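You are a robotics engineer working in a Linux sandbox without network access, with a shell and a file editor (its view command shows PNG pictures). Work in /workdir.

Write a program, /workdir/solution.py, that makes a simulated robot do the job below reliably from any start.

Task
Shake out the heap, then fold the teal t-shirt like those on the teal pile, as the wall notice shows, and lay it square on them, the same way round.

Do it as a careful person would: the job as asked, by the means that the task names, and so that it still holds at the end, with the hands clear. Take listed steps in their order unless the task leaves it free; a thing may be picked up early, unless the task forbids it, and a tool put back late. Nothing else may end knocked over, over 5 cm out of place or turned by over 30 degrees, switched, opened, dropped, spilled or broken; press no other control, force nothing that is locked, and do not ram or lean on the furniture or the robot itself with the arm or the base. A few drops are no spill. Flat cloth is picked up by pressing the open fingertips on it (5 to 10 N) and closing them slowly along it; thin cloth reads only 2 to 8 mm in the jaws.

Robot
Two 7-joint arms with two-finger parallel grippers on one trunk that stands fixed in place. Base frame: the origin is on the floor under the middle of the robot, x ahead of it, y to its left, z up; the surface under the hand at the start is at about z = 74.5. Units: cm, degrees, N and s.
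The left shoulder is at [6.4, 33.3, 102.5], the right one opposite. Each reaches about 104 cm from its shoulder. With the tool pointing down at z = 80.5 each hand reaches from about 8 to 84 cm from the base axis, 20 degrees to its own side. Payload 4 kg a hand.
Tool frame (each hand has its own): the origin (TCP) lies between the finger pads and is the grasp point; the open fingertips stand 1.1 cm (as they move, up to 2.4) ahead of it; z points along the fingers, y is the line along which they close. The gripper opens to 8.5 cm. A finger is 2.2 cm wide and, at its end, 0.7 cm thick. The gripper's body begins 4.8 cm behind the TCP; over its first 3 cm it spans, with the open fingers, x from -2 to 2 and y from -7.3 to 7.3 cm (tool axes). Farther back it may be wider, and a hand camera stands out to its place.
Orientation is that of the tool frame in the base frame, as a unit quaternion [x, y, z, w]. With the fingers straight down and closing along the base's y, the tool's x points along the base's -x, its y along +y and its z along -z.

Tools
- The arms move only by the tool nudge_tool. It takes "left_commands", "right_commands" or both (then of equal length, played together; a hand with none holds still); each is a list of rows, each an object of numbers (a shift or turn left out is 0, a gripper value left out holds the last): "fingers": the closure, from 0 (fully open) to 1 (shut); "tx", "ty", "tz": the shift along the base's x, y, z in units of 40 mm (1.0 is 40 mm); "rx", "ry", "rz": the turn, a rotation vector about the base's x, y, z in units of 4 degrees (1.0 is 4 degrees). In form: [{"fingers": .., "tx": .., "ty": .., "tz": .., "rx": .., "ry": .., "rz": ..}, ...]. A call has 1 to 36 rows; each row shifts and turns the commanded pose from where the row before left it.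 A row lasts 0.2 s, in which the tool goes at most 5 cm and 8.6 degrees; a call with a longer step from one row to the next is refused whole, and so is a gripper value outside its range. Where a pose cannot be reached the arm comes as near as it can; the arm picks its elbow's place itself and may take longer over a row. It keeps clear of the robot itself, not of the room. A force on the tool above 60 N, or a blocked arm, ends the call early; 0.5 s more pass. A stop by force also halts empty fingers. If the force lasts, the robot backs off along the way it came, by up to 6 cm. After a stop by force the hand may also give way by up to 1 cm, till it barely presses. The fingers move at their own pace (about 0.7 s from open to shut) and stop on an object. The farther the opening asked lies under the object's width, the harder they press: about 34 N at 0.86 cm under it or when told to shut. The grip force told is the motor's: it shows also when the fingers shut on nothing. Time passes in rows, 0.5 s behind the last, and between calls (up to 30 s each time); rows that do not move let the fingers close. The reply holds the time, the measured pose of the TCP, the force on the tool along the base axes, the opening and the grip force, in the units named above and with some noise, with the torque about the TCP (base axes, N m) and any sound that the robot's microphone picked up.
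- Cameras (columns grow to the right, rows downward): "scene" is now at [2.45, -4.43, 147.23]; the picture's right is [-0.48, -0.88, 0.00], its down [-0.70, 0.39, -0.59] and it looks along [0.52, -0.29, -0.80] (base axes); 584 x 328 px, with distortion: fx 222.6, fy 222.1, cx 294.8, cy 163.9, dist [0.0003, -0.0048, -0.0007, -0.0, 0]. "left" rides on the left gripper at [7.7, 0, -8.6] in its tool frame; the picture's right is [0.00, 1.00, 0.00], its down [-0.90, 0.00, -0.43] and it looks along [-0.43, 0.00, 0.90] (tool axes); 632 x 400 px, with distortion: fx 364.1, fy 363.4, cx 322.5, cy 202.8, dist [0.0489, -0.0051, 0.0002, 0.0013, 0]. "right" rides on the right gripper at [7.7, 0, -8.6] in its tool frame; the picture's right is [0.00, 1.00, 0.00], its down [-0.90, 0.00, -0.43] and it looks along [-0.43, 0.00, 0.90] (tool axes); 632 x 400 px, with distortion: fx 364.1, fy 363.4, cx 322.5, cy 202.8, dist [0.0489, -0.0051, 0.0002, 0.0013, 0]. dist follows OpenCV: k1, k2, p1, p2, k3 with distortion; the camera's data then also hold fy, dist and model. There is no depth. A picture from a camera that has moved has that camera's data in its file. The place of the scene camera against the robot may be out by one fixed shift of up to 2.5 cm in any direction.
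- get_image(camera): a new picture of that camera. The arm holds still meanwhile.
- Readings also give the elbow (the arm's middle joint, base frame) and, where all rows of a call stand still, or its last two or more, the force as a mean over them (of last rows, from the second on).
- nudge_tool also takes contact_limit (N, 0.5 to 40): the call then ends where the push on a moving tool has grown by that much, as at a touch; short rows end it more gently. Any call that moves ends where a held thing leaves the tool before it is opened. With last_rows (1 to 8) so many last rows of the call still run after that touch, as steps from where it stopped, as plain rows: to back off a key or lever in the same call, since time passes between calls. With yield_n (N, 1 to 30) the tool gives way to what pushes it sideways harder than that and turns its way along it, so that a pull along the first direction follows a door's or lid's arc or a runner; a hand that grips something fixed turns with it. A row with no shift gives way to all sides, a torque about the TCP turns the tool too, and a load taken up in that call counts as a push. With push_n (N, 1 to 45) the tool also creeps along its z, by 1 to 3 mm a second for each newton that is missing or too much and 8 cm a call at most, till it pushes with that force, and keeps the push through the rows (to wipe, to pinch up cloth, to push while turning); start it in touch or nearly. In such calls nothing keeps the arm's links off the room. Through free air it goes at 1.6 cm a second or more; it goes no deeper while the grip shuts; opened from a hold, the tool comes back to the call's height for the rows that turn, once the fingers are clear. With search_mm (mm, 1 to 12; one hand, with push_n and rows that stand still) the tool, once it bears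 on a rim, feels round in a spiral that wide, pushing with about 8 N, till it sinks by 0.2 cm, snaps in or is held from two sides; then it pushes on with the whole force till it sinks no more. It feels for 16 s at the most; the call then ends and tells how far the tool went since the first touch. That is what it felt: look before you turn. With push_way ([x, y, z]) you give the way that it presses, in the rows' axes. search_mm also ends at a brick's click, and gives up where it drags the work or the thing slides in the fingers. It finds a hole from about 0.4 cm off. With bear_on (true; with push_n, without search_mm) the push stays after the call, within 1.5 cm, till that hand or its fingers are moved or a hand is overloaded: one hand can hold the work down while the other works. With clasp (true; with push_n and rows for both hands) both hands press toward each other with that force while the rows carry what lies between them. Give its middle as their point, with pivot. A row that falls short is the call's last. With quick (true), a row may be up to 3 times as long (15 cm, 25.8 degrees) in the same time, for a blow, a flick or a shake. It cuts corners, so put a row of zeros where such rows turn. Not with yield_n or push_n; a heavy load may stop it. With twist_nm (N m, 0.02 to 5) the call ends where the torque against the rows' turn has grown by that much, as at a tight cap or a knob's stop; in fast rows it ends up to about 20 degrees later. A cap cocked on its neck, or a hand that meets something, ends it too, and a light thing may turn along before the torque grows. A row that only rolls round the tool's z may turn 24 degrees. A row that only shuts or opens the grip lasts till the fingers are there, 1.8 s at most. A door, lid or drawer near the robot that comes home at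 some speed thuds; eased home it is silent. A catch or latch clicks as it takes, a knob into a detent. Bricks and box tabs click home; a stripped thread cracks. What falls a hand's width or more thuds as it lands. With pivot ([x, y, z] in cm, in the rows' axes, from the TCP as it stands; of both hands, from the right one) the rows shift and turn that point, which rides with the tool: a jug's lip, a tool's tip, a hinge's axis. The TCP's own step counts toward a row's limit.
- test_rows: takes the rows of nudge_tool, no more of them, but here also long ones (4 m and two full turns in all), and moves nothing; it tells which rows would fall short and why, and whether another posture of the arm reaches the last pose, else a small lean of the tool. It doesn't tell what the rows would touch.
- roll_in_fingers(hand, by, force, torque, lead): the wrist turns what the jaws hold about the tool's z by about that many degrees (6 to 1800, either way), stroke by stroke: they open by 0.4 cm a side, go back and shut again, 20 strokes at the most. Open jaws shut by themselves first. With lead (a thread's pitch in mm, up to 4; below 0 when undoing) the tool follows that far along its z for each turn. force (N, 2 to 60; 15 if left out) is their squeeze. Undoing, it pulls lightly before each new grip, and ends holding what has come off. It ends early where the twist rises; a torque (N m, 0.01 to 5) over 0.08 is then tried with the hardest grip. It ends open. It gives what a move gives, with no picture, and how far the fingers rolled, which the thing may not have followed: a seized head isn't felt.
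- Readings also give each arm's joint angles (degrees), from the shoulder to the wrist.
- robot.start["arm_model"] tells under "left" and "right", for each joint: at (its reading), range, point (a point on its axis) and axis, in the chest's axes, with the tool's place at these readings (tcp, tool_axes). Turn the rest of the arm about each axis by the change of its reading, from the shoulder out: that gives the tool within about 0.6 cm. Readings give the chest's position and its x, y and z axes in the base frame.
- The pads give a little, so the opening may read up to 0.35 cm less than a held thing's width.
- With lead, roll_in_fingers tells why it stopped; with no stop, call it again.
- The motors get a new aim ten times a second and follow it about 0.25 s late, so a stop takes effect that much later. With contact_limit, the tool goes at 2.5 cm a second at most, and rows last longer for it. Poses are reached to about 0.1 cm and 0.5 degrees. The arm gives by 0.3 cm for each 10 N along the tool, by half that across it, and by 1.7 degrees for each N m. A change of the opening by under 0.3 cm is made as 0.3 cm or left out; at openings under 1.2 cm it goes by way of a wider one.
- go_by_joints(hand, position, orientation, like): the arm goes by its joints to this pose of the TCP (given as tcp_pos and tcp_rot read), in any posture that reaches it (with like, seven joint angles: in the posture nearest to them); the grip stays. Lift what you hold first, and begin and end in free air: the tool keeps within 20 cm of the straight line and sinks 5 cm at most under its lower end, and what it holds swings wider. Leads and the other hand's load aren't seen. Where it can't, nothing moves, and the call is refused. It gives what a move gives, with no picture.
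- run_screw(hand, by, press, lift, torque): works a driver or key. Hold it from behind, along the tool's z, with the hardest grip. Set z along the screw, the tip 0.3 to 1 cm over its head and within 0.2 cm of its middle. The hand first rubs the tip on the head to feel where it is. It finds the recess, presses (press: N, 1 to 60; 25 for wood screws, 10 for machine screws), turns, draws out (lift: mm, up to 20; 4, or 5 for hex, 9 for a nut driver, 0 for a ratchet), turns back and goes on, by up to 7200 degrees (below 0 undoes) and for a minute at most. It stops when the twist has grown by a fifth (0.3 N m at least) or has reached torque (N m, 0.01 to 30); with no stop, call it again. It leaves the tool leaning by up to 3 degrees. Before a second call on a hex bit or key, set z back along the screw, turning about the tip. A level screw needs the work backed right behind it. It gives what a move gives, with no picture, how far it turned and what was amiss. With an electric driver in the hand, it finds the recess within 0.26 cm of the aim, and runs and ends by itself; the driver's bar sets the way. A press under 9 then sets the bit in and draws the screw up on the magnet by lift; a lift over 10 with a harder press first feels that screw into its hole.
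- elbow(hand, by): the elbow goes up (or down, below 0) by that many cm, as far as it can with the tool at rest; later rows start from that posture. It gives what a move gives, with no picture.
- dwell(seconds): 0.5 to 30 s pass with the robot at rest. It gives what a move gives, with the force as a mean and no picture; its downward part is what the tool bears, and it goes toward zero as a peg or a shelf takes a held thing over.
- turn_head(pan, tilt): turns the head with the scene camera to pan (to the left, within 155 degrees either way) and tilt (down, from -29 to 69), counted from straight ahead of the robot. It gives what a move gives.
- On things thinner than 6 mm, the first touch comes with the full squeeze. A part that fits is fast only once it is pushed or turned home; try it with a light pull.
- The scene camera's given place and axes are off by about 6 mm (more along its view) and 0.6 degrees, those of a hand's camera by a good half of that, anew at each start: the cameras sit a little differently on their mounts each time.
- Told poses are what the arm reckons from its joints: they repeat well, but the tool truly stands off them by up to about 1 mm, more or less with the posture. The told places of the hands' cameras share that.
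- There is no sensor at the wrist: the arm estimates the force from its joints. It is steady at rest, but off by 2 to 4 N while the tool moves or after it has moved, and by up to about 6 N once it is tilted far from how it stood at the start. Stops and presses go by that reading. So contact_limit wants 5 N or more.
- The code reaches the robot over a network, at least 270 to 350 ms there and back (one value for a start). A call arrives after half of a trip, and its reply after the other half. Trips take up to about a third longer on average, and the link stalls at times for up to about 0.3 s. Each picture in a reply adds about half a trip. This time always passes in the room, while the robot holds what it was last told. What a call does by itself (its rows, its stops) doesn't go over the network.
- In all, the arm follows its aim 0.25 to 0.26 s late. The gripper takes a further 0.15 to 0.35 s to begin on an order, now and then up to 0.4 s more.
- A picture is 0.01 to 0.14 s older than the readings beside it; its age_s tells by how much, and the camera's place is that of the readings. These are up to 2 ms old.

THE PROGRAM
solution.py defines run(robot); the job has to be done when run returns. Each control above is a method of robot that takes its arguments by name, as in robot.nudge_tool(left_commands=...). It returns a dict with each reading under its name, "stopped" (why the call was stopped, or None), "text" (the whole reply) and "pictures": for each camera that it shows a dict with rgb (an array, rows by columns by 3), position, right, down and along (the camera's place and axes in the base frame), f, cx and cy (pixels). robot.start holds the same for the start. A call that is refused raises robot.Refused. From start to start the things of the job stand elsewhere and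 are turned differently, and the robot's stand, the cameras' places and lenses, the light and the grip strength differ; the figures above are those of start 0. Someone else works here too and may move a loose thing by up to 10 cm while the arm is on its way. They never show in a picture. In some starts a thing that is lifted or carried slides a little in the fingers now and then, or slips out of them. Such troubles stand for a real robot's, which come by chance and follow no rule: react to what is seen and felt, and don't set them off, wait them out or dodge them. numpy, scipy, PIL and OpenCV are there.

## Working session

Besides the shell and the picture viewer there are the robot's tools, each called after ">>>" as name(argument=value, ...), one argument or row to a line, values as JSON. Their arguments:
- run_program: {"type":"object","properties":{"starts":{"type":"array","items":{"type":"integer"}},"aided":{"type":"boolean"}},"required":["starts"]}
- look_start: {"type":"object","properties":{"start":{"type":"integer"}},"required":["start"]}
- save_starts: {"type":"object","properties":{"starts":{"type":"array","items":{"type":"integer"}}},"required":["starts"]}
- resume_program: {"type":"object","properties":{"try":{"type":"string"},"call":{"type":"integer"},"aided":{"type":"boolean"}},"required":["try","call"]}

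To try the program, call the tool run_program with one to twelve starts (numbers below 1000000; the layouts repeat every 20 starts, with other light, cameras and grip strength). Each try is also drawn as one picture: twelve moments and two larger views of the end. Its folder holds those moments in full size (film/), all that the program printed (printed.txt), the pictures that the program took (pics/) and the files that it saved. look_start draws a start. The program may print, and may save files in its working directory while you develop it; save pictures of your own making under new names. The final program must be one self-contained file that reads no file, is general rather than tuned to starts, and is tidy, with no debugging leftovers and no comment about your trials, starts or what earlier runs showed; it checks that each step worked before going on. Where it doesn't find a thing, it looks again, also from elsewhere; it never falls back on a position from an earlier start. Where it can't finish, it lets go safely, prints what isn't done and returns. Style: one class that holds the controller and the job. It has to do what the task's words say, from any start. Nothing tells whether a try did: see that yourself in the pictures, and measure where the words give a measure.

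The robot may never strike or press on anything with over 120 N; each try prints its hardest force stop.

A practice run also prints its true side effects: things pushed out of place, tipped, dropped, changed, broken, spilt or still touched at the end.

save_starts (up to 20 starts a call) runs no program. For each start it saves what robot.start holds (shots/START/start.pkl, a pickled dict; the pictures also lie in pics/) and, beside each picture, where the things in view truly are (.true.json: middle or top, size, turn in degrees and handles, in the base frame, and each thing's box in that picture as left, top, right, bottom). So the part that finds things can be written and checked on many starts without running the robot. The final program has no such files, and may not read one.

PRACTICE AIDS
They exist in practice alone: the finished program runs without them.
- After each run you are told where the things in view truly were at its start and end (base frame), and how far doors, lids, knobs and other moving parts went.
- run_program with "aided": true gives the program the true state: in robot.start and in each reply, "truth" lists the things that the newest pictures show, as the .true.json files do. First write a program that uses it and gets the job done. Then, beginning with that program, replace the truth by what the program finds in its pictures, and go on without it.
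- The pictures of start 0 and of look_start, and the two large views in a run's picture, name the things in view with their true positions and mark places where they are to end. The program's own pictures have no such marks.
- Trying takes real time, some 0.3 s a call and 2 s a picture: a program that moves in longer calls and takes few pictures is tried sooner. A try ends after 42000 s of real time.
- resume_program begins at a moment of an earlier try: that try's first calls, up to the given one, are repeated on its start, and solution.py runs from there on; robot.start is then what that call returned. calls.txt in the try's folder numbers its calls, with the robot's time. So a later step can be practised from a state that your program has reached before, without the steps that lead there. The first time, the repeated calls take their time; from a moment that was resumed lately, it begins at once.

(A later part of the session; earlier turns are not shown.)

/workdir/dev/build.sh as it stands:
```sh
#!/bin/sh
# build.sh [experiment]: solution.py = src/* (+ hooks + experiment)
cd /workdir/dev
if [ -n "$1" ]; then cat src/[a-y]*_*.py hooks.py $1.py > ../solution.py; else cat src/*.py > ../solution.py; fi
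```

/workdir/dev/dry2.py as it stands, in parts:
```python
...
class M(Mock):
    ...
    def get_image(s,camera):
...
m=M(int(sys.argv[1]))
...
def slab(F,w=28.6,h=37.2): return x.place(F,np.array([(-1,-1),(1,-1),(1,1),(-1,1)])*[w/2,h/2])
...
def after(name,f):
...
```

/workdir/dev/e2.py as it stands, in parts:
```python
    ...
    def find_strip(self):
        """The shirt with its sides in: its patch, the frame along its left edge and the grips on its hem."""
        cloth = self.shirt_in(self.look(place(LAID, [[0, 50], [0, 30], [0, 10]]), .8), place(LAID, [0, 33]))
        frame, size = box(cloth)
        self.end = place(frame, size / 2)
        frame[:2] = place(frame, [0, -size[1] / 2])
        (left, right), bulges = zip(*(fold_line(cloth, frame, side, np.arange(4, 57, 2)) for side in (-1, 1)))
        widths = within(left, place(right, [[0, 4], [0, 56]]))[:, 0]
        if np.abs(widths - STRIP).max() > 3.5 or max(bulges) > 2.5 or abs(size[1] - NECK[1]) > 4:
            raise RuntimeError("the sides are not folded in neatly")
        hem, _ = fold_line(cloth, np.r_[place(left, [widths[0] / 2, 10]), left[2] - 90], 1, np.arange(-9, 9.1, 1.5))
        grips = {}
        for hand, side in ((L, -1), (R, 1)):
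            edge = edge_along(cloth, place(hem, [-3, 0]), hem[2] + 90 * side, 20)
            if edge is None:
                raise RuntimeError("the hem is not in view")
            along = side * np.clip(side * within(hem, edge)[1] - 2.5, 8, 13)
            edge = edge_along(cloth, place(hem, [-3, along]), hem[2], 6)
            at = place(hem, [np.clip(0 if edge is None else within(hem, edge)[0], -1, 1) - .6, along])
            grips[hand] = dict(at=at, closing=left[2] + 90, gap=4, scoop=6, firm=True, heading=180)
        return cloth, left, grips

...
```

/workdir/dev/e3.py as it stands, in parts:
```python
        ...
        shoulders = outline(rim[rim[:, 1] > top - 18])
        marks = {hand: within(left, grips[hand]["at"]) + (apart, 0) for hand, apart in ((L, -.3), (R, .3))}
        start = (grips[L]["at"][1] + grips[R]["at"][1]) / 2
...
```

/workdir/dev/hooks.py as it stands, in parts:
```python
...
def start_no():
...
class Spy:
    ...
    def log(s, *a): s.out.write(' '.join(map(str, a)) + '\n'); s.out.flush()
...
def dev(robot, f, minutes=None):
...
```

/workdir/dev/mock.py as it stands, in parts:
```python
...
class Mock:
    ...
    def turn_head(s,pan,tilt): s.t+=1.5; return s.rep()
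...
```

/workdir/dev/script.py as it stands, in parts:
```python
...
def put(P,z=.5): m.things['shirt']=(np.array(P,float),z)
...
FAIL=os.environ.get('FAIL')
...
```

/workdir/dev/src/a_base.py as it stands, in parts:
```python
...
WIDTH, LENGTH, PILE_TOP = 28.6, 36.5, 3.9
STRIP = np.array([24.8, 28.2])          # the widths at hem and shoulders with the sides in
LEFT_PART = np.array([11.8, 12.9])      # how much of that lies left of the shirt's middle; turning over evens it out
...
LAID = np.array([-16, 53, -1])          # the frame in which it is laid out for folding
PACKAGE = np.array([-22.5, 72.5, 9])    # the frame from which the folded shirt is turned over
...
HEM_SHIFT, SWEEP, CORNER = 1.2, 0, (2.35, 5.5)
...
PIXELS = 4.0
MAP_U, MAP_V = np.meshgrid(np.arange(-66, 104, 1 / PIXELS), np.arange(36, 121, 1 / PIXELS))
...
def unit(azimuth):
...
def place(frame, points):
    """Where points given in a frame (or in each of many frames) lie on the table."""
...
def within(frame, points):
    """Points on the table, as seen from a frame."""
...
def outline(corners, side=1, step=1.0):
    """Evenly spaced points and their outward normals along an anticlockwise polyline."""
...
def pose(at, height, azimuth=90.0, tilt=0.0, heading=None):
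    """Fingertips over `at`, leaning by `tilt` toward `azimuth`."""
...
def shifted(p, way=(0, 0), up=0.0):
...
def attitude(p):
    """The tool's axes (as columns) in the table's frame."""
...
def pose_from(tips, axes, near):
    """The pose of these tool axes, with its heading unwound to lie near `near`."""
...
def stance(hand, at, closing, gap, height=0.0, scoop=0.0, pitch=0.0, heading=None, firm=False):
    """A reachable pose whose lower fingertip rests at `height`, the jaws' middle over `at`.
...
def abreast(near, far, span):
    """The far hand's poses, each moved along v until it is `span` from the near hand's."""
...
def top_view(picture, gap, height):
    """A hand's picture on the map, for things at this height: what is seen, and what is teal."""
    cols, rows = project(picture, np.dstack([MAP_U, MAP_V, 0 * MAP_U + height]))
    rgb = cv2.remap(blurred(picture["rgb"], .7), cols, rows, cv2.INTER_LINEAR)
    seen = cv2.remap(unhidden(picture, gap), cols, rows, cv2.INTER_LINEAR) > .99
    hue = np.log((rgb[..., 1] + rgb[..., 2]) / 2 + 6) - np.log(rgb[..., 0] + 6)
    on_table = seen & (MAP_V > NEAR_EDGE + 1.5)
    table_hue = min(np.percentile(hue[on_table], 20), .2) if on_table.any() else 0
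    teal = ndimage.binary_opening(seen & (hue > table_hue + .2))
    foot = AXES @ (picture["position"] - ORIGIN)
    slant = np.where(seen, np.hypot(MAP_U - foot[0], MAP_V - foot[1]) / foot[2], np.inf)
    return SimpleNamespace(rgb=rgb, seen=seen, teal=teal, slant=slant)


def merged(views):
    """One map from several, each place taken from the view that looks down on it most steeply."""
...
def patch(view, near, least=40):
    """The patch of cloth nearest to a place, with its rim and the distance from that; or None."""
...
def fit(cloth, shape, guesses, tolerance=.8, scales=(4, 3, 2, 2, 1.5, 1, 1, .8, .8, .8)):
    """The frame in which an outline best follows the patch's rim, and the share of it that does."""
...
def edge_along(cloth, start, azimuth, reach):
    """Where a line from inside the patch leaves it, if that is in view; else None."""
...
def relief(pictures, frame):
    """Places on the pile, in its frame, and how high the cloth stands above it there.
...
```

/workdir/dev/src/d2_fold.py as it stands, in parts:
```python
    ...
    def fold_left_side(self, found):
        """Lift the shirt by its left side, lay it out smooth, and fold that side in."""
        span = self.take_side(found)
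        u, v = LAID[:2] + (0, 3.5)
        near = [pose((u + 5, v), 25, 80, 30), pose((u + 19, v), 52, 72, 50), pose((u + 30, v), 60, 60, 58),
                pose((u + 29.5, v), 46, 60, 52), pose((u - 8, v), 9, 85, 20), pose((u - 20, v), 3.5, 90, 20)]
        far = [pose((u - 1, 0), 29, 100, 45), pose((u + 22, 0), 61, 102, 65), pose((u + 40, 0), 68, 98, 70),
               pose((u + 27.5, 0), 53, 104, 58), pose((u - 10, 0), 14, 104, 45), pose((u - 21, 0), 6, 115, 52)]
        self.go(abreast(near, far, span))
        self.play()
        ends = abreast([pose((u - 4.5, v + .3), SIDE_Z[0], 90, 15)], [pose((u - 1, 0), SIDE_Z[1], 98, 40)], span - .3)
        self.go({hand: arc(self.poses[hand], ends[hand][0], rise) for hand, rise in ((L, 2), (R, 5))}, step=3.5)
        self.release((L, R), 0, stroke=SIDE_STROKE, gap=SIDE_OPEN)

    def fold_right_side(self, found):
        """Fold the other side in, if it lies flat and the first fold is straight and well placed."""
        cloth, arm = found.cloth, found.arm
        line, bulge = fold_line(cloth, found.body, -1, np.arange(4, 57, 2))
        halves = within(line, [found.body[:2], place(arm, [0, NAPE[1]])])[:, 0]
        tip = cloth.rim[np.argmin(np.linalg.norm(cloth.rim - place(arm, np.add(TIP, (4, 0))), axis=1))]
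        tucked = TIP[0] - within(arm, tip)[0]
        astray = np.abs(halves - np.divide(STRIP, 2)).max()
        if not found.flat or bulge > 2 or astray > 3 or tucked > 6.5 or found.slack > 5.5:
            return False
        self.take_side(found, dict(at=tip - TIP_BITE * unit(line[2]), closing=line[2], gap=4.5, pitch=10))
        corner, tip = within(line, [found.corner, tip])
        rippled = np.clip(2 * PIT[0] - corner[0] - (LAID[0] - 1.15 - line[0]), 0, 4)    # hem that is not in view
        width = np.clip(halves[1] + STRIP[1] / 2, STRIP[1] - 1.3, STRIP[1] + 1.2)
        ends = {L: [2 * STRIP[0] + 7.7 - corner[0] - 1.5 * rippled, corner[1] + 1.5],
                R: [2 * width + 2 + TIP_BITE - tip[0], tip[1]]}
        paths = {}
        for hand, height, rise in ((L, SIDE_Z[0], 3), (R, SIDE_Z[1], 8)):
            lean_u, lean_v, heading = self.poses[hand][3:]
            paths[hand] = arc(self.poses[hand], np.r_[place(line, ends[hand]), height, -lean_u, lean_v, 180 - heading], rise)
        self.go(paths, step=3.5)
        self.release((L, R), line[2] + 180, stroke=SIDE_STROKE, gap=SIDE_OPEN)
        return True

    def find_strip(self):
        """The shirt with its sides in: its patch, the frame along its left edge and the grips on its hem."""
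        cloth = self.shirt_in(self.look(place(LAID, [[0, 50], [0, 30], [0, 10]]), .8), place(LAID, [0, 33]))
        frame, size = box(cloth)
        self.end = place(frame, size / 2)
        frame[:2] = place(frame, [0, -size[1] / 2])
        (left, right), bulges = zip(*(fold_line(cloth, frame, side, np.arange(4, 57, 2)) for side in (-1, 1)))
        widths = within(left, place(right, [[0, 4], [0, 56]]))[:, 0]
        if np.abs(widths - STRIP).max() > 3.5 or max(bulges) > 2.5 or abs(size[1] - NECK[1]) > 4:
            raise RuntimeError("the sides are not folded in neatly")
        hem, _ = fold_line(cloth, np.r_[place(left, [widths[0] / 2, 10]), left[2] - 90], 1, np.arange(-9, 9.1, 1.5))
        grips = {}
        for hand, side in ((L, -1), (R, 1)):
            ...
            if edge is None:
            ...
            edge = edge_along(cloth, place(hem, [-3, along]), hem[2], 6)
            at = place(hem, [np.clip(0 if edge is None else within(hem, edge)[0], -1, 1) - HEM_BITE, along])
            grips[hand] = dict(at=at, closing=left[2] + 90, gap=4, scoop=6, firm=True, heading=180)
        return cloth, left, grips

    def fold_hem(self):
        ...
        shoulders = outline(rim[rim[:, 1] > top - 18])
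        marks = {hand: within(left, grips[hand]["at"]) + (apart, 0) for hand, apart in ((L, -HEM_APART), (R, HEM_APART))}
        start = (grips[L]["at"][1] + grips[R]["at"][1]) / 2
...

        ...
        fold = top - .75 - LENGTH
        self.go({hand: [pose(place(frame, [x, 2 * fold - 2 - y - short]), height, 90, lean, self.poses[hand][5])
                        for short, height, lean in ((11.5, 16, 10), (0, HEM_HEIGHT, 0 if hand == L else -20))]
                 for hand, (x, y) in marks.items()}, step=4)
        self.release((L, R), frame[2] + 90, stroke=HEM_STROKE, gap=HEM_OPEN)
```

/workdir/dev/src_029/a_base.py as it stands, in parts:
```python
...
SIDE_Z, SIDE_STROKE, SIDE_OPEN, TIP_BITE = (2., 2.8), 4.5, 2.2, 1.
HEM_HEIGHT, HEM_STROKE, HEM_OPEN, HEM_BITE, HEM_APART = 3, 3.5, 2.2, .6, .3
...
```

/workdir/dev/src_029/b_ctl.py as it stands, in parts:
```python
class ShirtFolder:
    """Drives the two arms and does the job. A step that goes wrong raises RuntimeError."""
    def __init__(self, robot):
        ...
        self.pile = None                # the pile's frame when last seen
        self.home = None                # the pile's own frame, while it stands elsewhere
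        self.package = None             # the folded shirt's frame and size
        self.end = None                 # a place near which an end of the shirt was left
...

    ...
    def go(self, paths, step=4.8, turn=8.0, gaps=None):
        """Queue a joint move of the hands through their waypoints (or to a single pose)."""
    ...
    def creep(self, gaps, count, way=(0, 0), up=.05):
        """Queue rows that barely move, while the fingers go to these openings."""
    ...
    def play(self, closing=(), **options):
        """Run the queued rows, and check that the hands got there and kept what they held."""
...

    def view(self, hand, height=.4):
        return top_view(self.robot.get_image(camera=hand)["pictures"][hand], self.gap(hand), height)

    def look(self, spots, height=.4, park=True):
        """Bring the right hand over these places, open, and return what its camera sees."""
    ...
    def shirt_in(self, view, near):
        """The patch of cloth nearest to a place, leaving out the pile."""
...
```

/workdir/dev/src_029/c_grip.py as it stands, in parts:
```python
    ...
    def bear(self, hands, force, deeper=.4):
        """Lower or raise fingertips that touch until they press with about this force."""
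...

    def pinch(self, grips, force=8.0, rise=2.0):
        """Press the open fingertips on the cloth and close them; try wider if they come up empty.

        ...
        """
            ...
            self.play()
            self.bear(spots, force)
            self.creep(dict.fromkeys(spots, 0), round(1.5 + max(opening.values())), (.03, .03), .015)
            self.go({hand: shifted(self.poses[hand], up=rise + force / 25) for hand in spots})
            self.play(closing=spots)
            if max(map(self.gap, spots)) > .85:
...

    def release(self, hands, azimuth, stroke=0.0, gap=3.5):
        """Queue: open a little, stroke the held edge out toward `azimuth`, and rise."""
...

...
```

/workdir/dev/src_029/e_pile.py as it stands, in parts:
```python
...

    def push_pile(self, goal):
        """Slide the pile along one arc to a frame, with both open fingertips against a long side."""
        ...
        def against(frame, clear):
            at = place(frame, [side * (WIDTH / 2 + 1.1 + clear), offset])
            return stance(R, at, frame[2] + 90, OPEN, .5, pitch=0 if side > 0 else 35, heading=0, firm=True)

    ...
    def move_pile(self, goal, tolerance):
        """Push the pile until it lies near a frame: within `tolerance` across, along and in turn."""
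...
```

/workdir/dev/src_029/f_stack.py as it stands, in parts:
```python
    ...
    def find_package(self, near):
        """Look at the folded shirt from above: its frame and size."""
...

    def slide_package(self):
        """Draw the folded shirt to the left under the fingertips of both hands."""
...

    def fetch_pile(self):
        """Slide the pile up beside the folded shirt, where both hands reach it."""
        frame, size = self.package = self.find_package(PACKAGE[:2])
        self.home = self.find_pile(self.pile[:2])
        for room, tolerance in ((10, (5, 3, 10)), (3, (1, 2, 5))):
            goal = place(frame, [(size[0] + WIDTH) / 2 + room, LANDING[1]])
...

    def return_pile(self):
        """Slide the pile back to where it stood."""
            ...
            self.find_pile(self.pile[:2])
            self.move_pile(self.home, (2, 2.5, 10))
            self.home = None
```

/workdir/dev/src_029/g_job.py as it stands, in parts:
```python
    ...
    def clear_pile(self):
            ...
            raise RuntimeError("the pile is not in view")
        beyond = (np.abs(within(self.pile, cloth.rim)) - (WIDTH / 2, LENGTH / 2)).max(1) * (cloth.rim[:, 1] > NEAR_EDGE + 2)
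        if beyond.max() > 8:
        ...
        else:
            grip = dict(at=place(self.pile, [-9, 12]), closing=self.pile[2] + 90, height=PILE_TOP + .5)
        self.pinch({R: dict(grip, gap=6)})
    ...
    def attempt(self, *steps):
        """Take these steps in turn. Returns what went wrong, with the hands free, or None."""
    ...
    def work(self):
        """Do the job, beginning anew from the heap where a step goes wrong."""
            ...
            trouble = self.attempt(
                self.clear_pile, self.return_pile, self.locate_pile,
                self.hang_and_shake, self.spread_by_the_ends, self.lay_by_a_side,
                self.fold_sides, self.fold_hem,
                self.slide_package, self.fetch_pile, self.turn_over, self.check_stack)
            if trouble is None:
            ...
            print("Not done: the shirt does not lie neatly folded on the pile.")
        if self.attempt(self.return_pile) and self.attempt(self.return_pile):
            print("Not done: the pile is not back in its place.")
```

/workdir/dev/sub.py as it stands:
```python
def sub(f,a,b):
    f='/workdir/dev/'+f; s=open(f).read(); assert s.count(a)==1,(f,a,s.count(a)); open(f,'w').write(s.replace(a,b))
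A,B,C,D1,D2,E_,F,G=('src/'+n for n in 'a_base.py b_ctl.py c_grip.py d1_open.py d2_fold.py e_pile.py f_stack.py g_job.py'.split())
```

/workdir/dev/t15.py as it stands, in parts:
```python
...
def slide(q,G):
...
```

```bash
cd /workdir/dev; cat dry2.py; cat script.py; cat z1.py; cat z2.py
```

```text
"""dry2.py START [end.json]: kinematic run of solution.py with drawn pictures"""
import sys,os,json,importlib.util
sys.path.insert(0,'/workdir/dev'); os.environ['DRY']='1'; os.environ['START']=sys.argv[1]
from mock import *
import cv2
sp=importlib.util.spec_from_file_location('sol','/workdir/solution.py'); x=importlib.util.module_from_spec(sp); sp.loader.exec_module(x)
class M(Mock):
    things={}
    def nudge_tool(s,**k):
        r=Mock.nudge_tool(s,**k); r['text']+=f"clear {s.clear} j6 {np.round(s.j6)} dq {s.dq:.0f}"*bool(s.clear[0]<14 or s.j6[0]<9 or s.dq>22 or s.j6[1]>112); return r
    def rep(s):
        r=Mock.rep(s)
        for h in s.arm:
            c,Rm,_,_=s.arm[h].fk(s.q[h]); z=c[2]-74.5+(2.4-x.fingertip_retreat(s.gap[h]))*Rm[2,2]-1.1*abs(Rm[2,0])-(s.gap[h]/2+.7)*abs(Rm[2,1]); r[h+'_ft_force']=np.array([0,0,max(0,-24*z)])
        return r
    def elbow(s,hand,by):
        c,Rm,_,_=s.arm[hand].fk(s.q[hand]); s.q[hand]=s.arm[hand].ik(c,Rm,s.q[hand],n=150,up=.5)[0]; s.t+=2; return s.rep()
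    def get_image(s,camera):
        p=dict(s.start['pictures'][camera]); s.t+=.4
        if camera!='scene':
            c,Rm,_,_=s.arm[camera].fk(s.q[camera]); p.update(position=c+Rm@[7.7,0,-8.6],right=Rm@[0,1,0],down=Rm@[-.903,0,-.43],along=Rm@[-.43,0,.903])
        im=np.full(p['rgb'].shape,(150,160,158),np.uint8)
        for poly,z in s.things.values():
            P=x.outline(np.r_[poly,poly[:1]])[0]; cv2.fillPoly(im,[(np.stack(x.project(p,np.c_[P,0*P[:,0]+z]),1).clip(-3e3,3e3)*8).astype(np.int32)],(40,110,115),shift=3)
        p['rgb']=im; return {'pictures':{camera:p}}
m=M(int(sys.argv[1]))
if len(sys.argv)>2:
    st=json.load(open(sys.argv[2]))
    for h in ('left','right'): m.q[h]=np.array(st[h+'_joint angles'],float); m.gap[h]=st[h+'_finger_gap']
    m.start={**m.start,**m.rep(),'pictures':m.start['pictures']}
def slab(F,w=28.6,h=37.2): return x.place(F,np.array([(-1,-1),(1,-1),(1,1),(-1,1)])*[w/2,h/2])
half=np.array([x.HEM,x.PIT,x.CUFF,x.TIP,x.SLEEVE_TOP,x.SHOULDER_END,x.NECK]); SHIRT=np.r_[half,[(0,64.5)],half[::-1]*[-1,1]]
def after(name,f):
    if hasattr(x.ShirtFolder,name):
        o=getattr(x.ShirtFolder,name)
        def w(c,*a,**k): r=o(c,*a,**k); f(c,*a); return r
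        w.__name__=name; setattr(x.ShirtFolder,name,w)
m.things['pile']=slab(eval(os.environ.get('PILE','(65.7,76.2,-4)'))),3.3
fp0=x.ShirtFolder.find_pile
def find_pile(self,near):
    f=sys._getframe(1)
    if f.f_code.co_name=='push_pile': m.things.update(pile=(slab(f.f_locals['goal']+eval(os.environ.get('ERR','0'))),3.3))
    return fp0(self,near)
x.ShirtFolder.find_pile=find_pile
if os.path.exists('/workdir/dev/script.py'): exec(open('/workdir/dev/script.py').read())
os.makedirs('/tmp/dry',exist_ok=True); os.chdir('/tmp/dry'); x.run(m)
src=open('/workdir/solution.py').read()
def put(P,z=.5): m.things['shirt']=(np.array(P,float),z)
A=int(sys.argv[1]) in (0,3,5,6,8,9,11,12,15,18,19)
blob=np.array([(-11,73)])+13*x.unit(np.arange(0,360,30)); tip=np.array((.3,63) if A else (-24,85.)); d=x.unit(x.bearing(tip-(-11,73))+90)
hull=cv2.convexHull(blob.astype(np.float32))[:,0]
if len(sys.argv)<=2:
    put(hull,1); m.things['lobe']=(np.array([(-11,73)+4*d,tip+(tip-(-11,73))*.2+3*d,tip+(tip-(-11,73))*.2-3*d,(-11,73)-4*d]),1)
else: put(slab((-9.3,69,-6),30.5,35.2),1.)
def f(c): m.things.pop('lobe',None); put([(-36,62),(-20,56),(20,60),(28,64),(20,68),(-20,74)],1)
after('hang_and_shake',f)
def f(c):
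    corner,tip=c.poses[x.L][:2],c.poses[x.R][:2]; turn=x.bearing(tip-corner)-x.bearing(np.add(x.TIP,x.HEM))
    F=np.r_[corner-x.place([0,0,turn],[2.5-x.HEM[0],3]),turn]; print('diag',F); put(x.place(F,SHIRT))
after('spread_by_the_ends',f)
after('lay_to_the_right',lambda c,*a:put(x.place([-3,51.5,-6],SHIRT)))
after('fold_left_side',lambda c,*a:put(x.place(x.LAID-[0,float(os.environ.get('DV',3)),0],np.c_[np.maximum(SHIRT[:,0],-14.3),SHIRT[:,1]])))
after('fold_right_side',lambda c,*a:put(x.place(x.LAID-[0,float(os.environ.get('DV',3)),0],np.c_[np.clip(SHIRT[:,0],-14.3,13.8),SHIRT[:,1]])))
after('fold_hem',lambda c:put(slab((-16.5,65.5,-1),28.4,37.3),1.))
view0=x.ShirtFolder.view
def view1(c,hand,*a):
    if sys._getframe(1).f_code.co_name=='fold_hem': put(np.maximum(m.things['shirt'][0]-(.5,31.5),(-99,47)),.8)
    return view0(c,hand,*a)
x.ShirtFolder.view=view1
after('slide_package',lambda c:put(slab(x.PACKAGE,28.4,37.3),1.))
after('turn_over',lambda c,*a:m.things.pop('shirt',0))
FAIL=os.environ.get('FAIL')
if FAIL:
    name,nth=FAIL.split(':'); cnt=[0]; nt=M.nudge_tool
    def bad(s,**k):
        r=nt(s,**k); f=sys._getframe(); names=[]
        while f: names.append(f.f_code.co_name); f=f.f_back
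        if name in names:
            cnt[0]+=1
            if cnt[0]==int(nth): r['stopped']='test'; r['text']='stopped in row 3: test'
        return r
    M.nudge_tool=bad
    def heap(c,*a):
        if c.stacked: return
        m.things['shirt']=(hull+(-14,0),1); m.things['lobe']=(np.array([(-25,73)+4*d,tip+(tip-(-11,73))*.2+3*d-(14,0),tip+(tip-(-11,73))*.2-3*d-(14,0),(-25,73)-4*d]),1)
    after('let_go',heap)
from st import *
ims=[]
for k in sys.argv[1:]:
    r=f'029_start{k}' if '_' not in k else k
    g=[g for g in groups(r) if g.step=='check_stack'][-1]
    L=open(f'/workdir/runs/{r}/log.txt').read(); i=L.rindex('== check_stack'); L=L[:i+3]+L[i+3:].split('== ')[0]
    fr=np.array(re.findall(r' pile \[([^\]]*)\]',L)[-1].split(),float)
    for n in g.pics[1:3]:
        p=pic(r,n); c,w=x.project(p,np.r_[fr[:2],5.]); c=int(np.clip(c,170,632-170)); w=int(np.clip(w,170,400-170))
        im=p['rgb'][w-170:w+170,c-170:c+170].astype(np.float32); m=im.sum(2); teal=(im[...,1]>im[...,0]*1.3)
        im=(im/np.percentile(im[...,1][teal],99)*215).clip(0,255).astype(np.uint8)
        ims.append(cv2.resize(im,None,fx=1.8,fy=1.8,interpolation=cv2.INTER_CUBIC))
sheet(ims,int(os.environ.get('C',2)))
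from t1 import *
def rect(p,fr,h,half=(20,23),px=7,mirror=False):
    a,b=np.meshgrid(np.arange(-half[0],half[0],1/px),np.arange(half[1],-half[1],-1/px)); uv=x.place(fr,np.dstack([-a if mirror else a,b]))
    c,r=(t.astype(np.float32) for t in x.project(p,np.dstack([uv,0*a+h]))); im=cv2.remap(p['rgb'].astype(np.float32),c,r,cv2.INTER_CUBIC)
    teal=(im[...,1]>im[...,0]*1.3); g=np.median(im[...,1][teal]); im=(im/g); im=(150*im.clip(0,9)**1.8).clip(0,255).astype(np.uint8)
    cv2.rectangle(im,(int((half[0]-14.3)*px),int((half[1]-18.6)*px)),(int((half[0]+14.3)*px),int((half[1]+18.6)*px)),(255,0,0)); cv2.line(im,(half[0]*px,0),(half[0]*px,40),(255,0,0))
    return im
if __name__=='__main__':
  ims=[]
  for k in sys.argv[1:]:
    r=f'029_start{k}' if '_' not in k else k; G=looks(r); L=open(f'/workdir/runs/{r}/log.txt').read()
    a=[g for g in G if g.step=='slide_package'][-1]; b=[g for g in G if g.step=='fetch_pile' and 'box' in g.fits[0]][-1]; c=[g for g in G if g.step=='check_stack'][0]
    i=L.rindex('== check_stack'); fr=np.array(re.findall(r' pile \[([^\]]*)\]',L[i:].split('== comb')[0])[-1].split(),float)
    for g,f,h,m in ((a,frames(a)[0],1.5,1),(b,frames(b)[0],1.5,1),(c,fr,5,0)):
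        im=rect(pic(r,g.pics[0]),f,h,mirror=m); cv2.putText(im,f'{k} {g.step}',(3,12),0,.45,(200,0,0)); ims.append(im)
  n=len(ims)//3; sheet(ims[0::3]+ims[1::3]+ims[2::3],n)
```

```bash
cd /workdir/dev; grep -n "LANDING\|^STRIP\|^SIDE_\|^HEM_\|^FLIP" src_029/a_base.py
cat > e7.py <<'EOF'
from sub import *
# ---- folds
sub(D2,"""        ends = abreast([pose((u - 4.5, v + .3), SIDE_Z[0], 90, 15)], [pose((u - 1, 0), SIDE_Z[1], 98, 40)], span - .3)""",
"""        ends = abreast([pose((u - 2.5, v + .3), 2, 90, 15)], [pose((u + 3.2, 0), 2.8, 98, 40)], span - .3)""")
sub(D2,"self.release((L, R), 0, stroke=SIDE_STROKE, gap=SIDE_OPEN)","self.release((L, R), 0, stroke=4.5)")
sub(D2,"np.abs(halves - np.divide(STRIP, 2)).max()","np.abs(halves - LEFT_PART).max()")
sub(D2,"tip - TIP_BITE * unit(line[2])","tip - unit(line[2])")
sub(D2,"(LAID[0] - 1.15 - line[0])","(LAID[0] + .85 - line[0])")
sub(D2,"np.clip(halves[1] + STRIP[1] / 2, STRIP[1] - 1.3, STRIP[1] + 1.2)","STRIP[1] + np.clip(halves[1] - LEFT_PART[1], -1.2, 1)")
sub(D2,"R: [2 * width + 2 + TIP_BITE - tip[0], tip[1]]}","R: [2 * width + 3 - tip[0], tip[1]]}")
sub(D2,"((L, SIDE_Z[0], 3), (R, SIDE_Z[1], 8))","((L, 2, 3), (R, 2.8, 8))")
sub(D2,"stroke=SIDE_STROKE, gap=SIDE_OPEN)","stroke=4.5)")
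sub(D2,"- HEM_BITE, along]","- .6, along]")
sub(D2,"((L, -HEM_APART), (R, HEM_APART))","((L, -.3), (R, .3))")
sub(D2,"[x, 2 * fold - 2 - y - short]","[x + HEM_SHIFT, 2 * fold - 2 - y - short]")
sub(D2,"(0, HEM_HEIGHT, 0 if hand == L else -20)","(0, 3, 0 if hand == L else -20)")
sub(D2,"stroke=HEM_STROKE, gap=HEM_OPEN)","stroke=3.5)")
sub(C,"def release(self, hands, azimuth, stroke=0.0, gap=3.5):","def release(self, hands, azimuth, stroke=0.0, gap=2.2):")
sub(C,"def pinch(self, grips, force=8.0, rise=2.0):","def pinch(self, grips, force=8.0, rise=2.0, sweep=0.0):")
sub(C,"""            self.bear(spots, force)
""","""            self.bear(spots, force)
            if sweep:
                self.go({hand: shifted(self.poses[hand], sweep * unit(grips[hand]["closing"])) for hand in spots}, step=1)
""")
# ---- base
sub(A,"""    return SimpleNamespace(
        mask=mask, seen=view.seen.astype(np.float32), outside=outside, slope=np.gradient(outside, 1 / PIXELS)[::-1],
        rim=rim, points=np.c_[MAP_U[mask], MAP_V[mask]], area=mask.sum() / PIXELS ** 2,
        printed=(mask & view.seen & ~view.teal).sum() / PIXELS ** 2)""",
"""    ink = mask & view.seen & ~view.teal
    return SimpleNamespace(
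        mask=mask, seen=view.seen.astype(np.float32), outside=outside, slope=np.gradient(outside, 1 / PIXELS)[::-1],
        rim=rim, points=np.c_[MAP_U[mask], MAP_V[mask]], ink=np.c_[MAP_U[ink], MAP_V[ink]],
        printed=ink.sum() / PIXELS ** 2)""")
sub(A,"""STRIP = np.array""","""HALF = np.array([WIDTH, LENGTH]) / 2
STRIP = np.array""")
# ---- controller
sub(B,"""        self.home = None                # the pile's own frame, while it stands elsewhere
""","""        self.pile_shape = None          # its outline then, in that frame
        self.home = None                # the pile's own frame, while it stands elsewhere
""")
sub(B,"""    def view(self, hand, height=.4):
        return top_view(self.robot.get_image(camera=hand)["pictures"][hand], self.gap(hand), height)
""","""    def picture(self, hand):
        return self.robot.get_image(camera=hand)["pictures"][hand]

    def view(self, hand, height=.4):
        return top_view(self.picture(hand), self.gap(hand), height)
""")
# ---- pile
s=open(E_).read(); i=s.index("    def find_pile"); j=s.index("    def push_pile")
s=s[:i]+'''    def view_pile(self, near):
        """The patch of the pile, with whatever lies on it; or None."""
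        return patch(self.look(near, PILE_TOP + (.3 if self.stacked else -.6)), near, least=300)

    def find_pile(self, near):
        """Look at the pile from right above it, and note its frame and its outline."""
        shape = self.pile_shape if self.stacked else outline(HALF * [(-1, .75), (-1, -1), (1, -1), (1, .75)])
        for _ in range(4):
            cloth = self.view_pile(near)
            if cloth is None:
                near = np.array([(near[0] + 30) % 90, 78.])
                continue
            frame, share = fit(cloth, shape, [np.r_[at, turn] for at in (cloth.points.mean(0), near)
                                              for turn in range(-30, 31, 15)])
            if share > .5 and np.linalg.norm(frame[:2] - near) < 9:
                self.pile, self.pile_shape = frame, outline(within(frame, cloth.rim))
                return frame
            near = frame[:2]
        raise RuntimeError("the pile is not in view")

'''+s[j:]
open(E_,'w').write(s)
sub(E_,"OPEN, .5, pitch=0 if side > 0 else 35,","OPEN, .35, pitch=0 if side > 0 else 25,")
# ---- stack
s=open(F).read(); i=s.index("    def slide_package"); j=s.index("    def fetch_pile")
s=s[:i]+'''    def slide(self, start, goal, marks, height, force):
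        """Slide the folded shirt from one frame to another, with fingertips pressed on these marks."""
        starts, ends = ({hand: stance(hand, place(frame, mark), frame[2], 2, height, pitch=18)
                         for hand, mark in marks.items()} for frame in (start, goal))
        self.go({hand: [shifted(p, up=10), shifted(p, up=3)] for hand, p in starts.items()}, gaps={L: 2, R: 2})
        self.go(starts, step=1.5)
        self.play()
        self.bear(starts, force)
        self.go({hand: shifted(p, up=self.poses[hand][2] - starts[hand][2]) for hand, p in ends.items()}, step=3)
        self.creep({L: 2, R: 2}, 1, up=.01)
        self.go({hand: shifted(p, up=8) for hand, p in ends.items()})

    def slide_package(self):
        """Draw the folded shirt to the left, to make room for the pile."""
        frame, size = self.find_package(np.array([LAID[0], 66]))
        self.slide(frame, PACKAGE, {L: (5, 4.5) - size / 2, R: (6.5, 24) - size / 2}, .6, 8)

'''+s[j:]
i=s.index("        for room, tolerance"); j=s.index("    def return_pile")
s=s[:i]+'''        for room, tolerance in ((10, (5, 3, 10)), (2.3, (1, 2, 5))):
            self.move_pile(np.r_[place(frame, [(size[0] + WIDTH) / 2 + room, -1.7]), frame[2] + 5], tolerance)

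    def turn_over(self):
        """Take the left edge with both hands and roll the shirt over, low, onto the pile.

        The hands turn with the cloth, as far as the arms allow, so that its halves keep together.
        """
        frame, size = self.package
        cloth = self.shirt_in(self.look(frame[:2], 1.0), frame[:2])
        grips, ends = {}, {}
        for hand, inside, inward, bite, gap, lean, beyond in (
                (L, 8 - size / 2, frame[2] + 45, *CORNER, dict(scoop=22, pitch=10), (-3.2, .9)),
                (R, (0, 24 - size[1] / 2), frame[2], 2.35, 5.5, dict(scoop=18, pitch=25), (.7, .9))):
            edge = edge_along(cloth, place(frame, inside), inward + 180, 22)
            if edge is None:
                raise RuntimeError("the folded shirt's edge is not in view")
            grips[hand] = dict(lean, at=edge + bite * unit(inward), closing=inward, gap=gap, heading=inward + 90, firm=True)
            ends[hand] = place(self.pile, within(frame, edge + (2.35 + bite) / 2 * unit(inward)) * [-1, 1] + beyond)
        self.pinch(grips, force=9, rise=1.5, sweep=SWEEP)
        self.stacked = True
        way, near, far = self.pile[2] - 5, self.poses[L], self.poses[R]
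        paths = {L: [], R: []}
        for share, height, turned in (.1, 6.3, 12), (.27, 9.7, 36), (.6, 10.5, 64), (.82, 10.5, 80), (1, 6, 80):
            over = Rotation.from_rotvec(np.r_[unit(way + 90), 0] * turned, degrees=True).as_matrix()
            paths[R].append(pose_from(np.r_[far[:2] + share * (ends[R] - far[:2]), height], over @ attitude(far), far[5]))
            paths[L].append(np.r_[near[:2] + share * (ends[L] - near[:2]), height,
                                  near[3:5] + share * ((22, 24) - near[3:5]), near[5] - 50 * share ** .8])
        self.go(paths, step=4)
        self.creep({L: 2.2, R: 2.2}, 4, .15 * unit(way), .02)
        self.go({L: shifted(self.poses[L], 3.5 * unit(way - 22)), R: shifted(self.poses[R], 4.5 * unit(way))}, step=2)
        self.go({hand: shifted(self.poses[hand], up=7) for hand in paths})

    def view_stack(self):
        cloth = self.view_pile(self.pile[:2])
        if cloth is None or cloth.printed < 50:
            raise RuntimeError("the shirt does not lie face up on the pile")
        return cloth

    def square_up(self):
        """Slide the shirt on the pile until their edges agree."""
        for _ in range(2):
            both, _ = fit(self.view_stack(), self.pile_shape, self.pile, scales=(5,) * 5)
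            frame = self.pile + 1.8 * (both - self.pile)        # only the edges that overhang show in the outline
            corners = HALF * [(-1, -1), (1, -1), (1, 1), (-1, 1)]
            if not 1.2 < np.abs(within(self.pile, place(frame, corners)) - corners).max() < 8:
                return
            lead = {y: within(frame, place(self.pile, [0, y]))[0] for y in (-13, 6)}
            marks = {L: (np.clip(5 * lead[-13], -7, 3), -13), R: (np.clip(5 * lead[6], -7, 7), 6)}
            self.slide(frame, self.pile, marks, PILE_TOP + .8, 5)

    def check_stack(self):
        """See that the shirt lies square and smooth on the pile, with its print in the middle."""
        cloth = self.view_stack()
        self.pile_shape = outline(within(self.pile, cloth.rim))
        pictures = [self.picture(R)]
        for way, up in ((10, 0), -12), ((-20, 0), 0):
            self.go({R: shifted(self.poses[R], way, up)})
            self.play()
            pictures.append(self.picture(R))
        places, heights = relief(pictures, self.pile)
        inner = np.all(np.abs(places) < HALF - 2.5, axis=-1) & (places[..., 1] < 6)
        faults = {"it overhangs the pile": (np.abs(self.pile_shape[0]) - HALF).max() > 2.5,
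                  "it leaves part of the pile bare": np.mean(heights[inner] > .5) < .95,
                  "its collar is off the middle": abs(within(self.pile, cloth.ink).mean(0)[0]) > 3,
                  "part of it stands up": np.percentile(heights, 99) - np.median(heights) > 1.9}
        if any(faults.values()):
            raise RuntimeError(", ".join(fault for fault, found in faults.items() if found))

'''+s[j:]
open(F,'w').write(s)
sub(F,"""            self.find_pile(self.pile[:2])
            self.move_pile(self.home, (2, 2.5, 10))""","""            self.move_pile(self.home, (2, 2.5, 10))""")
sub(G,"place(self.pile, [-9, 12])","place(self.pile, [9, 12])")
sub(G,"self.turn_over, self.check_stack)","self.turn_over, self.square_up, self.check_stack)")
sub(G,"self.clear_pile, self.return_pile, self.locate_pile,","self.clear_pile, self.locate_pile, self.return_pile,")
sub(G,"- (WIDTH / 2, LENGTH / 2)).max(1)","- HALF).max(1)")
sub(G,"if self.attempt(self.return_pile) and self.attempt(self.return_pile):","if self.attempt(self.return_pile) and self.attempt(self.locate_pile, self.return_pile):")
EOF
cp -r src src_pre7; PYTHONPATH=. python3 e7.py && grep -n "\.area\|\.mask" src/*.py; cat src/f_stack.py | head -50
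```

```text
35:STRIP = 26.0, 28.6                      # the widths at hem and shoulders with the sides in
42:SIDE_Z, SIDE_STROKE, SIDE_OPEN, TIP_BITE = (2., 2.8), 4.5, 2.2, 1.
43:HEM_HEIGHT, HEM_STROKE, HEM_OPEN, HEM_BITE, HEM_APART = 3, 3.5, 2.2, .6, .3
44:FLIP_ROLL, FLIP_TURN, FLIP_TOP, FLIP_HEIGHT, FLIP_STROKE, FLIP_OPEN, FLIP_FAR = 50, 80, 10.5, 6, 4.5, 2.2, 31
45:FLIP_TIMING = .15, .45, .8, 1, 1
46:LANDING = np.array([.5, -1.7, 4])       # how the turned shirt lies against the mirror image of its grips

    # ------------------------------------------------------------ turning over onto the pile

    def find_package(self, near):
        """Look at the folded shirt from above: its frame and size."""
        frame, size = box(self.shirt_in(self.look(near, 1.0), near))
        if abs(size[0] - WIDTH) > 4.5 or abs(size[1] - LENGTH) > 4.5:
            raise RuntimeError("the folded shirt is not the size of those on the pile")
        return frame, size

    def slide(self, start, goal, marks, height, force):
        """Slide the folded shirt from one frame to another, with fingertips pressed on these marks."""
        starts, ends = ({hand: stance(hand, place(frame, mark), frame[2], 2, height, pitch=18)
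                         for hand, mark in marks.items()} for frame in (start, goal))
        self.go({hand: [shifted(p, up=10), shifted(p, up=3)] for hand, p in starts.items()}, gaps={L: 2, R: 2})
        self.go(starts, step=1.5)
        self.play()
        self.bear(starts, force)
        self.go({hand: shifted(p, up=self.poses[hand][2] - starts[hand][2]) for hand, p in ends.items()}, step=3)
        self.creep({L: 2, R: 2}, 1, up=.01)
        self.go({hand: shifted(p, up=8) for hand, p in ends.items()})

    def slide_package(self):
        """Draw the folded shirt to the left, to make room for the pile."""
        frame, size = self.find_package(np.array([LAID[0], 66]))
        self.slide(frame, PACKAGE, {L: (5, 4.5) - size / 2, R: (6.5, 24) - size / 2}, .6, 8)

    def fetch_pile(self):
        """Slide the pile up beside the folded shirt, where both hands reach it."""
        frame, size = self.package = self.find_package(PACKAGE[:2])
        self.home = self.find_pile(self.pile[:2])
        for room, tolerance in ((10, (5, 3, 10)), (2.3, (1, 2, 5))):
            self.move_pile(np.r_[place(frame, [(size[0] + WIDTH) / 2 + room, -1.7]), frame[2] + 5], tolerance)

    def turn_over(self):
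        """Take the left edge with both hands and roll the shirt over, low, onto the pile.

        The hands turn with the cloth, as far as the arms allow, so that its halves keep together.
        """
        frame, size = self.package
        cloth = self.shirt_in(self.look(frame[:2], 1.0), frame[:2])
        grips, ends = {}, {}
        for hand, inside, inward, bite, gap, lean, beyond in (
                (L, 8 - size / 2, frame[2] + 45, *CORNER, dict(scoop=22, pitch=10), (-3.2, .9)),
                (R, (0, 24 - size[1] / 2), frame[2], 2.35, 5.5, dict(scoop=18, pitch=25), (.7, .9))):
            edge = edge_along(cloth, place(frame, inside), inward + 180, 22)
            if edge is None:
                raise RuntimeError("the folded shirt's edge is not in view")
            grips[hand] = dict(lean, at=edge + bite * unit(inward), closing=inward, gap=gap, heading=inward + 90, firm=True)
            ends[hand] = place(self.pile, within(frame, edge + (2.35 + bite) / 2 * unit(inward)) * [-1, 1] + beyond)
```

```bash
cd /workdir/dev; cat > e8.py <<'EOF'
from sub import *
sub(F,"edge + (2.35 + bite) / 2 * unit(inward)","edge + (bite + gap / 2 - 2.75) * unit(inward)")
EOF
PYTHONPATH=. python3 e8.py
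cat > x30.py <<'EOF'
k=start_no(); V={}
if k%4>=2: V.update(HEM_SHIFT=0,SWEEP=1.5)
if k%2==1: V.update(CORNER=(1.7,4.3))
globals().update(V)
LAST={}
def peek(c):
    pinch,rel,check=c.pinch,relief,c.check_stack
    def r2(P,f):
        pl,H=rel(P,f); LAST.update(pl=pl,H=H); inner=np.all(np.abs(pl)<HALF-2.5,axis=-1)&(pl[...,1]<6)
        c.log(f'   relief med {np.median(H):.1f} p99 {np.percentile(H,99):.1f} cover {(H[inner]>.5).mean():.2f} over {(np.abs(c.pile_shape[0])-HALF).max():.1f} pile',f); return pl,H
    globals()['relief']=r2
    def p(grips,**k):
        c.log('   grips',[(h[0],np.round(g['at'],1).tolist(),stance(h,**g)[3:].round().tolist()) for h,g in grips.items()]); pinch(grips,**k)
        if c.step=='turn_over': c.robot.get_image(camera=L); c.robot.get_image(camera=R)
    c.pinch=p
    def judged(tag):
        c.log('==',tag); sh=c.pile_shape; LAST.clear()
        try: check(); c.log('   PASS')
        except RuntimeError as e: c.log('   FAIL',e)
        return sh
    su=c.square_up
    def square_up(): c.pile_shape=judged('landed'); c.log('== squaring'); su()
    def check_stack():
        judged('squared')
        if LAST:
            pl,H=LAST['pl'],ndimage.gaussian_filter(LAST['H'],4)*np.all(np.abs(LAST['pl'])<HALF-1.5,axis=-1)
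            if H.max()-np.median(H)>1.1:
                at=pl.reshape(-1,2)[H.argmax()]; c.log('== pat',at); q=stance(R,place(c.pile,at),c.pile[2]+90,3,PILE_TOP+.7)
                c.go({R:[shifted(q,up=10),shifted(q,up=4)]},gaps={R:3}); c.go({R:q},step=1.5); c.play(); c.bear([R],12); c.go({R:shifted(q,up=8)}); judged('patted')
        if k%3==0 and not hasattr(c,'once'): c.once=1; raise RuntimeError('forced')
    c.square_up,c.check_stack=square_up,check_stack
    for s in 'clear_pile return_pile let_go lay_aside hang_and_shake spread_by_the_ends lay_by_a_side lay_to_the_right find_side fold_left_side fold_right_side find_strip fold_hem slide_package fetch_pile turn_over square_up check_stack'.split():
        def w(*a,f=getattr(c,s),s=s):
            c.log('==',s); c.step=s; r=f(*a)
            if s=='find_side': c.log('   side',r.side,'flat',r.flat,'printed',round(r.cloth.printed),'slack',round(r.slack,1))
            if s=='find_strip': c.log('== hem_up')
            return r
        w.__name__=s; setattr(c,s,w)
def job(c):
    c.log(V); peek(c); c.robot.turn_head(pan=-38,tilt=42); c.work()
def run(robot): dev(robot,job,minutes=180)
EOF
python3 - <<'EOF'
s=open('/workdir/dev/script.py').read()
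s=s.replace("after('turn_over',lambda c,*a:m.things.pop('shirt',0))","""def f(c,*a):
    F=c.pile+eval(os.environ.get('OFF','(2,-1.5,4)')); m.things['shirt']=(slab(F,28.4,36),5); m.things['ink']=(slab(F,10,11),5)
after('turn_over',f)
def f(c,start,goal,*a):
    if c.stacked: m.things['shirt']=(slab(goal,28.4,36),5); m.things['ink']=(slab(goal,10,11),5)
after('slide',f)
def f(c,*a):
    if c.stacked: m.things.pop('shirt',0); m.things.pop('ink',0)
after('check_stack',f)
pin0=x.ShirtFolder.lay_aside
def la(c):
    if not c.stacked: m.things.pop('ink',0)
    return pin0(c)
la.__name__='lay_aside'; x.ShirtFolder.lay_aside=la""")
s=s.replace("put(x.place(x.LAID-[0,float(os.environ.get('DV',3)),0],np.c_[np.maximum(SHIRT[:,0],-14.3),SHIRT[:,1]]))","put(x.place(x.LAID-[0,float(os.environ.get('DV',3)),0],np.c_[np.maximum(SHIRT[:,0],-12.5),SHIRT[:,1]]))").replace("np.clip(SHIRT[:,0],-14.3,13.8)","np.clip(SHIRT[:,0],-12.5,14.5)")
open('/workdir/dev/script.py','w').write(s)
s=open('/workdir/dev/dry2.py').read()
s=s.replace("for poly,z in s.things.values():","for nm,(poly,z) in s.things.items():").replace("(40,110,115),shift=3)","(200,190,120) if nm=='ink' else (40,110,115),shift=3)")
s=s.replace("m.things.update(pile=(slab(f.f_locals['goal']+eval(os.environ.get('ERR','0'))),3.3))","m.things.update(pile=(slab(f.f_locals['goal']+eval(os.environ.get('ERR','0'))),3.3)); [m.things.pop(n,0) for n in ('shirt','ink') if self.stacked]")
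open('/workdir/dev/dry2.py','w').write(s)
EOF
./build.sh x30; time DRY=1 python3 dry2.py 55 > /tmp/d.txt 2>&1; grep -n "ERROR\|Error\|wrong\|Not done\|FAIL\|PASS\|!" /tmp/d.txt | cut -c1-220 | head -30; sed -n '/== turn_over/,$p' /tmp/d.txt | cut -c1-230
```

```text
22:   ! clear (38.7, 1.9, 2.3, 0) j6 [30. 48.] dq 26
131:   ! clear (18.1, 2.2, 1.8, 0) j6 [ 7. 64.] dq 18
141:   FAIL it overhangs the pile, it leaves part of the pile bare, part of it stands up
147:   ! clear (6.3, 1.8, 0.2, 9) j6 [19. 84.] dq 11
149:   ! clear (9.8, 1.8, 0.2, 0) j6 [21. 91.] dq 15
162:   FAIL it leaves part of the pile bare, part of it stands up
175:   FAIL it leaves part of the pile bare, part of it stands up
== turn_over
#74[203.9|11] look<turn_over(7) R[-22.5  66.5  51. ] F[0 0 0] g8.50 q3,32,-35,27,44,109,-56
#75 pic right
   grips [('l', [-32.4, 53.5], [5.0, 24.0, 146.0]), ('r', [-35.1, 75.8], [13.0, 28.0, 103.0])]
#76[208.0|11] pinch<turn_over(14) L[-32.8  53.8   0.7] F[0 0 9] g4.30 q38,57,1,71,-17,30,-36 R[-35.2  76.7   0.8] F[0 0 9] g5.50 q10,76,-25,35,57,77,-65
#77[210.9|11] pinch<turn_over(10) L[-31.7  55.3   2.6] F[0 0 0] g0.40 q40,57,2,67,-16,34,-38 R[-33.5  77.1   2.8] F[0 0 0] g0.40 q8,72,-25,41,56,76,-66
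#78 pic left
#79 pic right
== square_up
== landed
#80[216.6|12] look<view_pile(20) L[23.7 61.1  6.1] F[0 0 0] g2.20 q73,77,-7,30,-10,27,-25 R[21.1 84.5  6.1] F[0 0 0] g2.20 q-110,102,-92,78,41,61,-2
   ! clear (18.1, 2.2, 1.8, 0) j6 [ 7. 64.] dq 18
#81[221.5|12] look<view_pile(20) L[-28.  38.  16.] F[0 0 0] g2.20 q40,31,-5,90,2,44,4 R[ 8.3 69.2 51. ] F[0 0 0] g8.50 q-88,18,-92,64,32,97,-37
#82 pic right
#83[225.3] joints right like[-43.   2. -18.  64.  18.  97. -37.] q[-44.   3. -19.  65.   6.  91. -18.] None
#84 pic right
#85[227.4|12] check_stack<attempt(4) R[18.3 69.2 39. ] F[0 0 0] g8.50 q-55,-3,-9,93,-3,68,2
#86 pic right
#87[229.7|12] check_stack<attempt(5) R[-1.7 69.2 39. ] F[0 0 0] g8.50 q-36,7,-28,84,15,72,-39
#88 pic right
   relief med 1.1 p99 7.0 cover 0.81 over 2.8 pile [ 8.3 75.2 14. ]
   FAIL it overhangs the pile, it leaves part of the pile bare, part of it stands up
== squaring
#89[231.8|13] look<view_pile(4) R[ 8.3 69.2 51. ] F[0 0 0] g8.50 q-46,3,-21,65,7,91,-18
#90 pic right
   fit square_up [ 9.7 74.3 15.8] 0.31
#91[235.9|13] slide<square_up(14) L[ 7.8 59.7  5.4] F[0 0 0] g2.00 q87,76,25,32,15,50,-65 R[ 2.1 78.   5. ] F[0 0 0] g2.00 q-35,37,-12,108,24,19,-24
   ! clear (6.3, 1.8, 0.2, 9) j6 [19. 84.] dq 11
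#92[240.4|13] look<view_pile(18) L[-28.  38.  16.] F[0 0 0] g2.00 q39,31,-7,90,3,44,3 R[ 8.3 69.2 51. ] F[0 0 0] g8.50 q-43,3,-18,65,6,91,-18
   ! clear (9.8, 1.8, 0.2, 0) j6 [21. 91.] dq 15
#93 pic right
   fit square_up [ 8.5 74.9 13.6] 0.54
== check_stack
== squared
#94[241.9|13] look<view_pile(1) R[ 8.3 69.2 51. ] F[0 0 0] g8.50 q-43,3,-18,65,6,91,-18
#95 pic right
#96 pic right
#97[244.4|13] check_stack<attempt(4) R[18.3 69.2 39. ] F[0 0 0] g8.50 q-54,-3,-8,93,-3,68,2
#98 pic right
#99[246.7|13] check_stack<attempt(5) R[-1.7 69.2 39. ] F[0 0 0] g8.50 q-35,7,-27,84,15,72,-39
#100 pic right
   relief med 1.1 p99 7.0 cover 0.91 over 0.6 pile [ 8.3 75.2 14. ]
   FAIL it leaves part of the pile bare, part of it stands up
== pat [  6.9 -12.3]
#101[251.0|14] attempt(15) R[18.  65.   4.5] F[0 0 0] g3.00 q-48,30,-6,118,6,32,-83
#102[252.1|14] bear<attempt(1) R[18.  65.   4.1] F[0 0 0] g3.00 q-48,30,-6,119,6,31,-84
== patted
#103[255.6|14] look<view_pile(13) R[ 8.3 69.2 51. ] F[0 0 0] g8.50 q-47,3,-22,65,7,91,-18
#104 pic right
#105 pic right
#106[258.1|14] check_stack<attempt(4) R[18.3 69.2 39. ] F[0 0 0] g8.50 q-58,-3,-12,93,-3,68,2
#107 pic right
#108[260.4|14] check_stack<attempt(5) R[-1.7 69.2 39. ] F[0 0 0] g8.50 q-38,7,-31,84,16,72,-40
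#109 pic right
   relief med 1.1 p99 7.0 cover 0.91 over 0.6 pile [ 8.3 75.2 14. ]
   FAIL it leaves part of the pile bare, part of it stands up
== return_pile
#110[264.3|15] push_pile<move_pile(13) R[-9.8 74.8  4.1] F[0 0 0] g8.50 q-6,57,-10,67,31,74,-135
#111[265.4|15] push_pile<move_pile(1) R[-9.8 74.8 -0.4] F[0 0 0] g8.50 q-6,60,-10,68,32,69,-137
#112[269.5|15] push_pile<move_pile(16) R[19.2 78.6 -0.4] F[0 0 0] g8.50 q-32,51,-3,90,36,51,-129
#113[273.2|15] look<view_pile(14) R[37.  69.4 51. ] F[0 0 0] g8.50 q-84,6,-17,61,0,91,23
#114 pic right
   fit find_pile [37.  75.1  2.8] 0.98
#115[277.3|15] push_pile<move_pile(14) R[19.3 75.1  4.1] F[0 0 0] g8.50 q-35,44,-9,97,39,54,-132
#116[278.4|15] push_pile<move_pile(1) R[19.3 75.1 -0.4] F[0 0 0] g8.50 q-33,49,-8,98,42,49,-136
#117[282.5|16] push_pile<move_pile(16) R[48.2 77.7 -0.4] F[0 0 0] g8.50 q-64,52,-5,88,44,43,-111
#118[286.4|16] look<view_pile(15) R[65.7 69.7 51. ] F[0 0 0] g8.50 q-110,34,-43,28,20,96,41
#119 pic right
#120[290.2] joints right like[-105.   31.  -18.   28.   18.   96.   41.] q[-107.   32.  -26.   28.    7.   95.   45.] None
   fit find_pile [65.6 75.4 -3.8] 0.98
real	0m17.122s
user	0m16.747s
sys	0m0.507s
```

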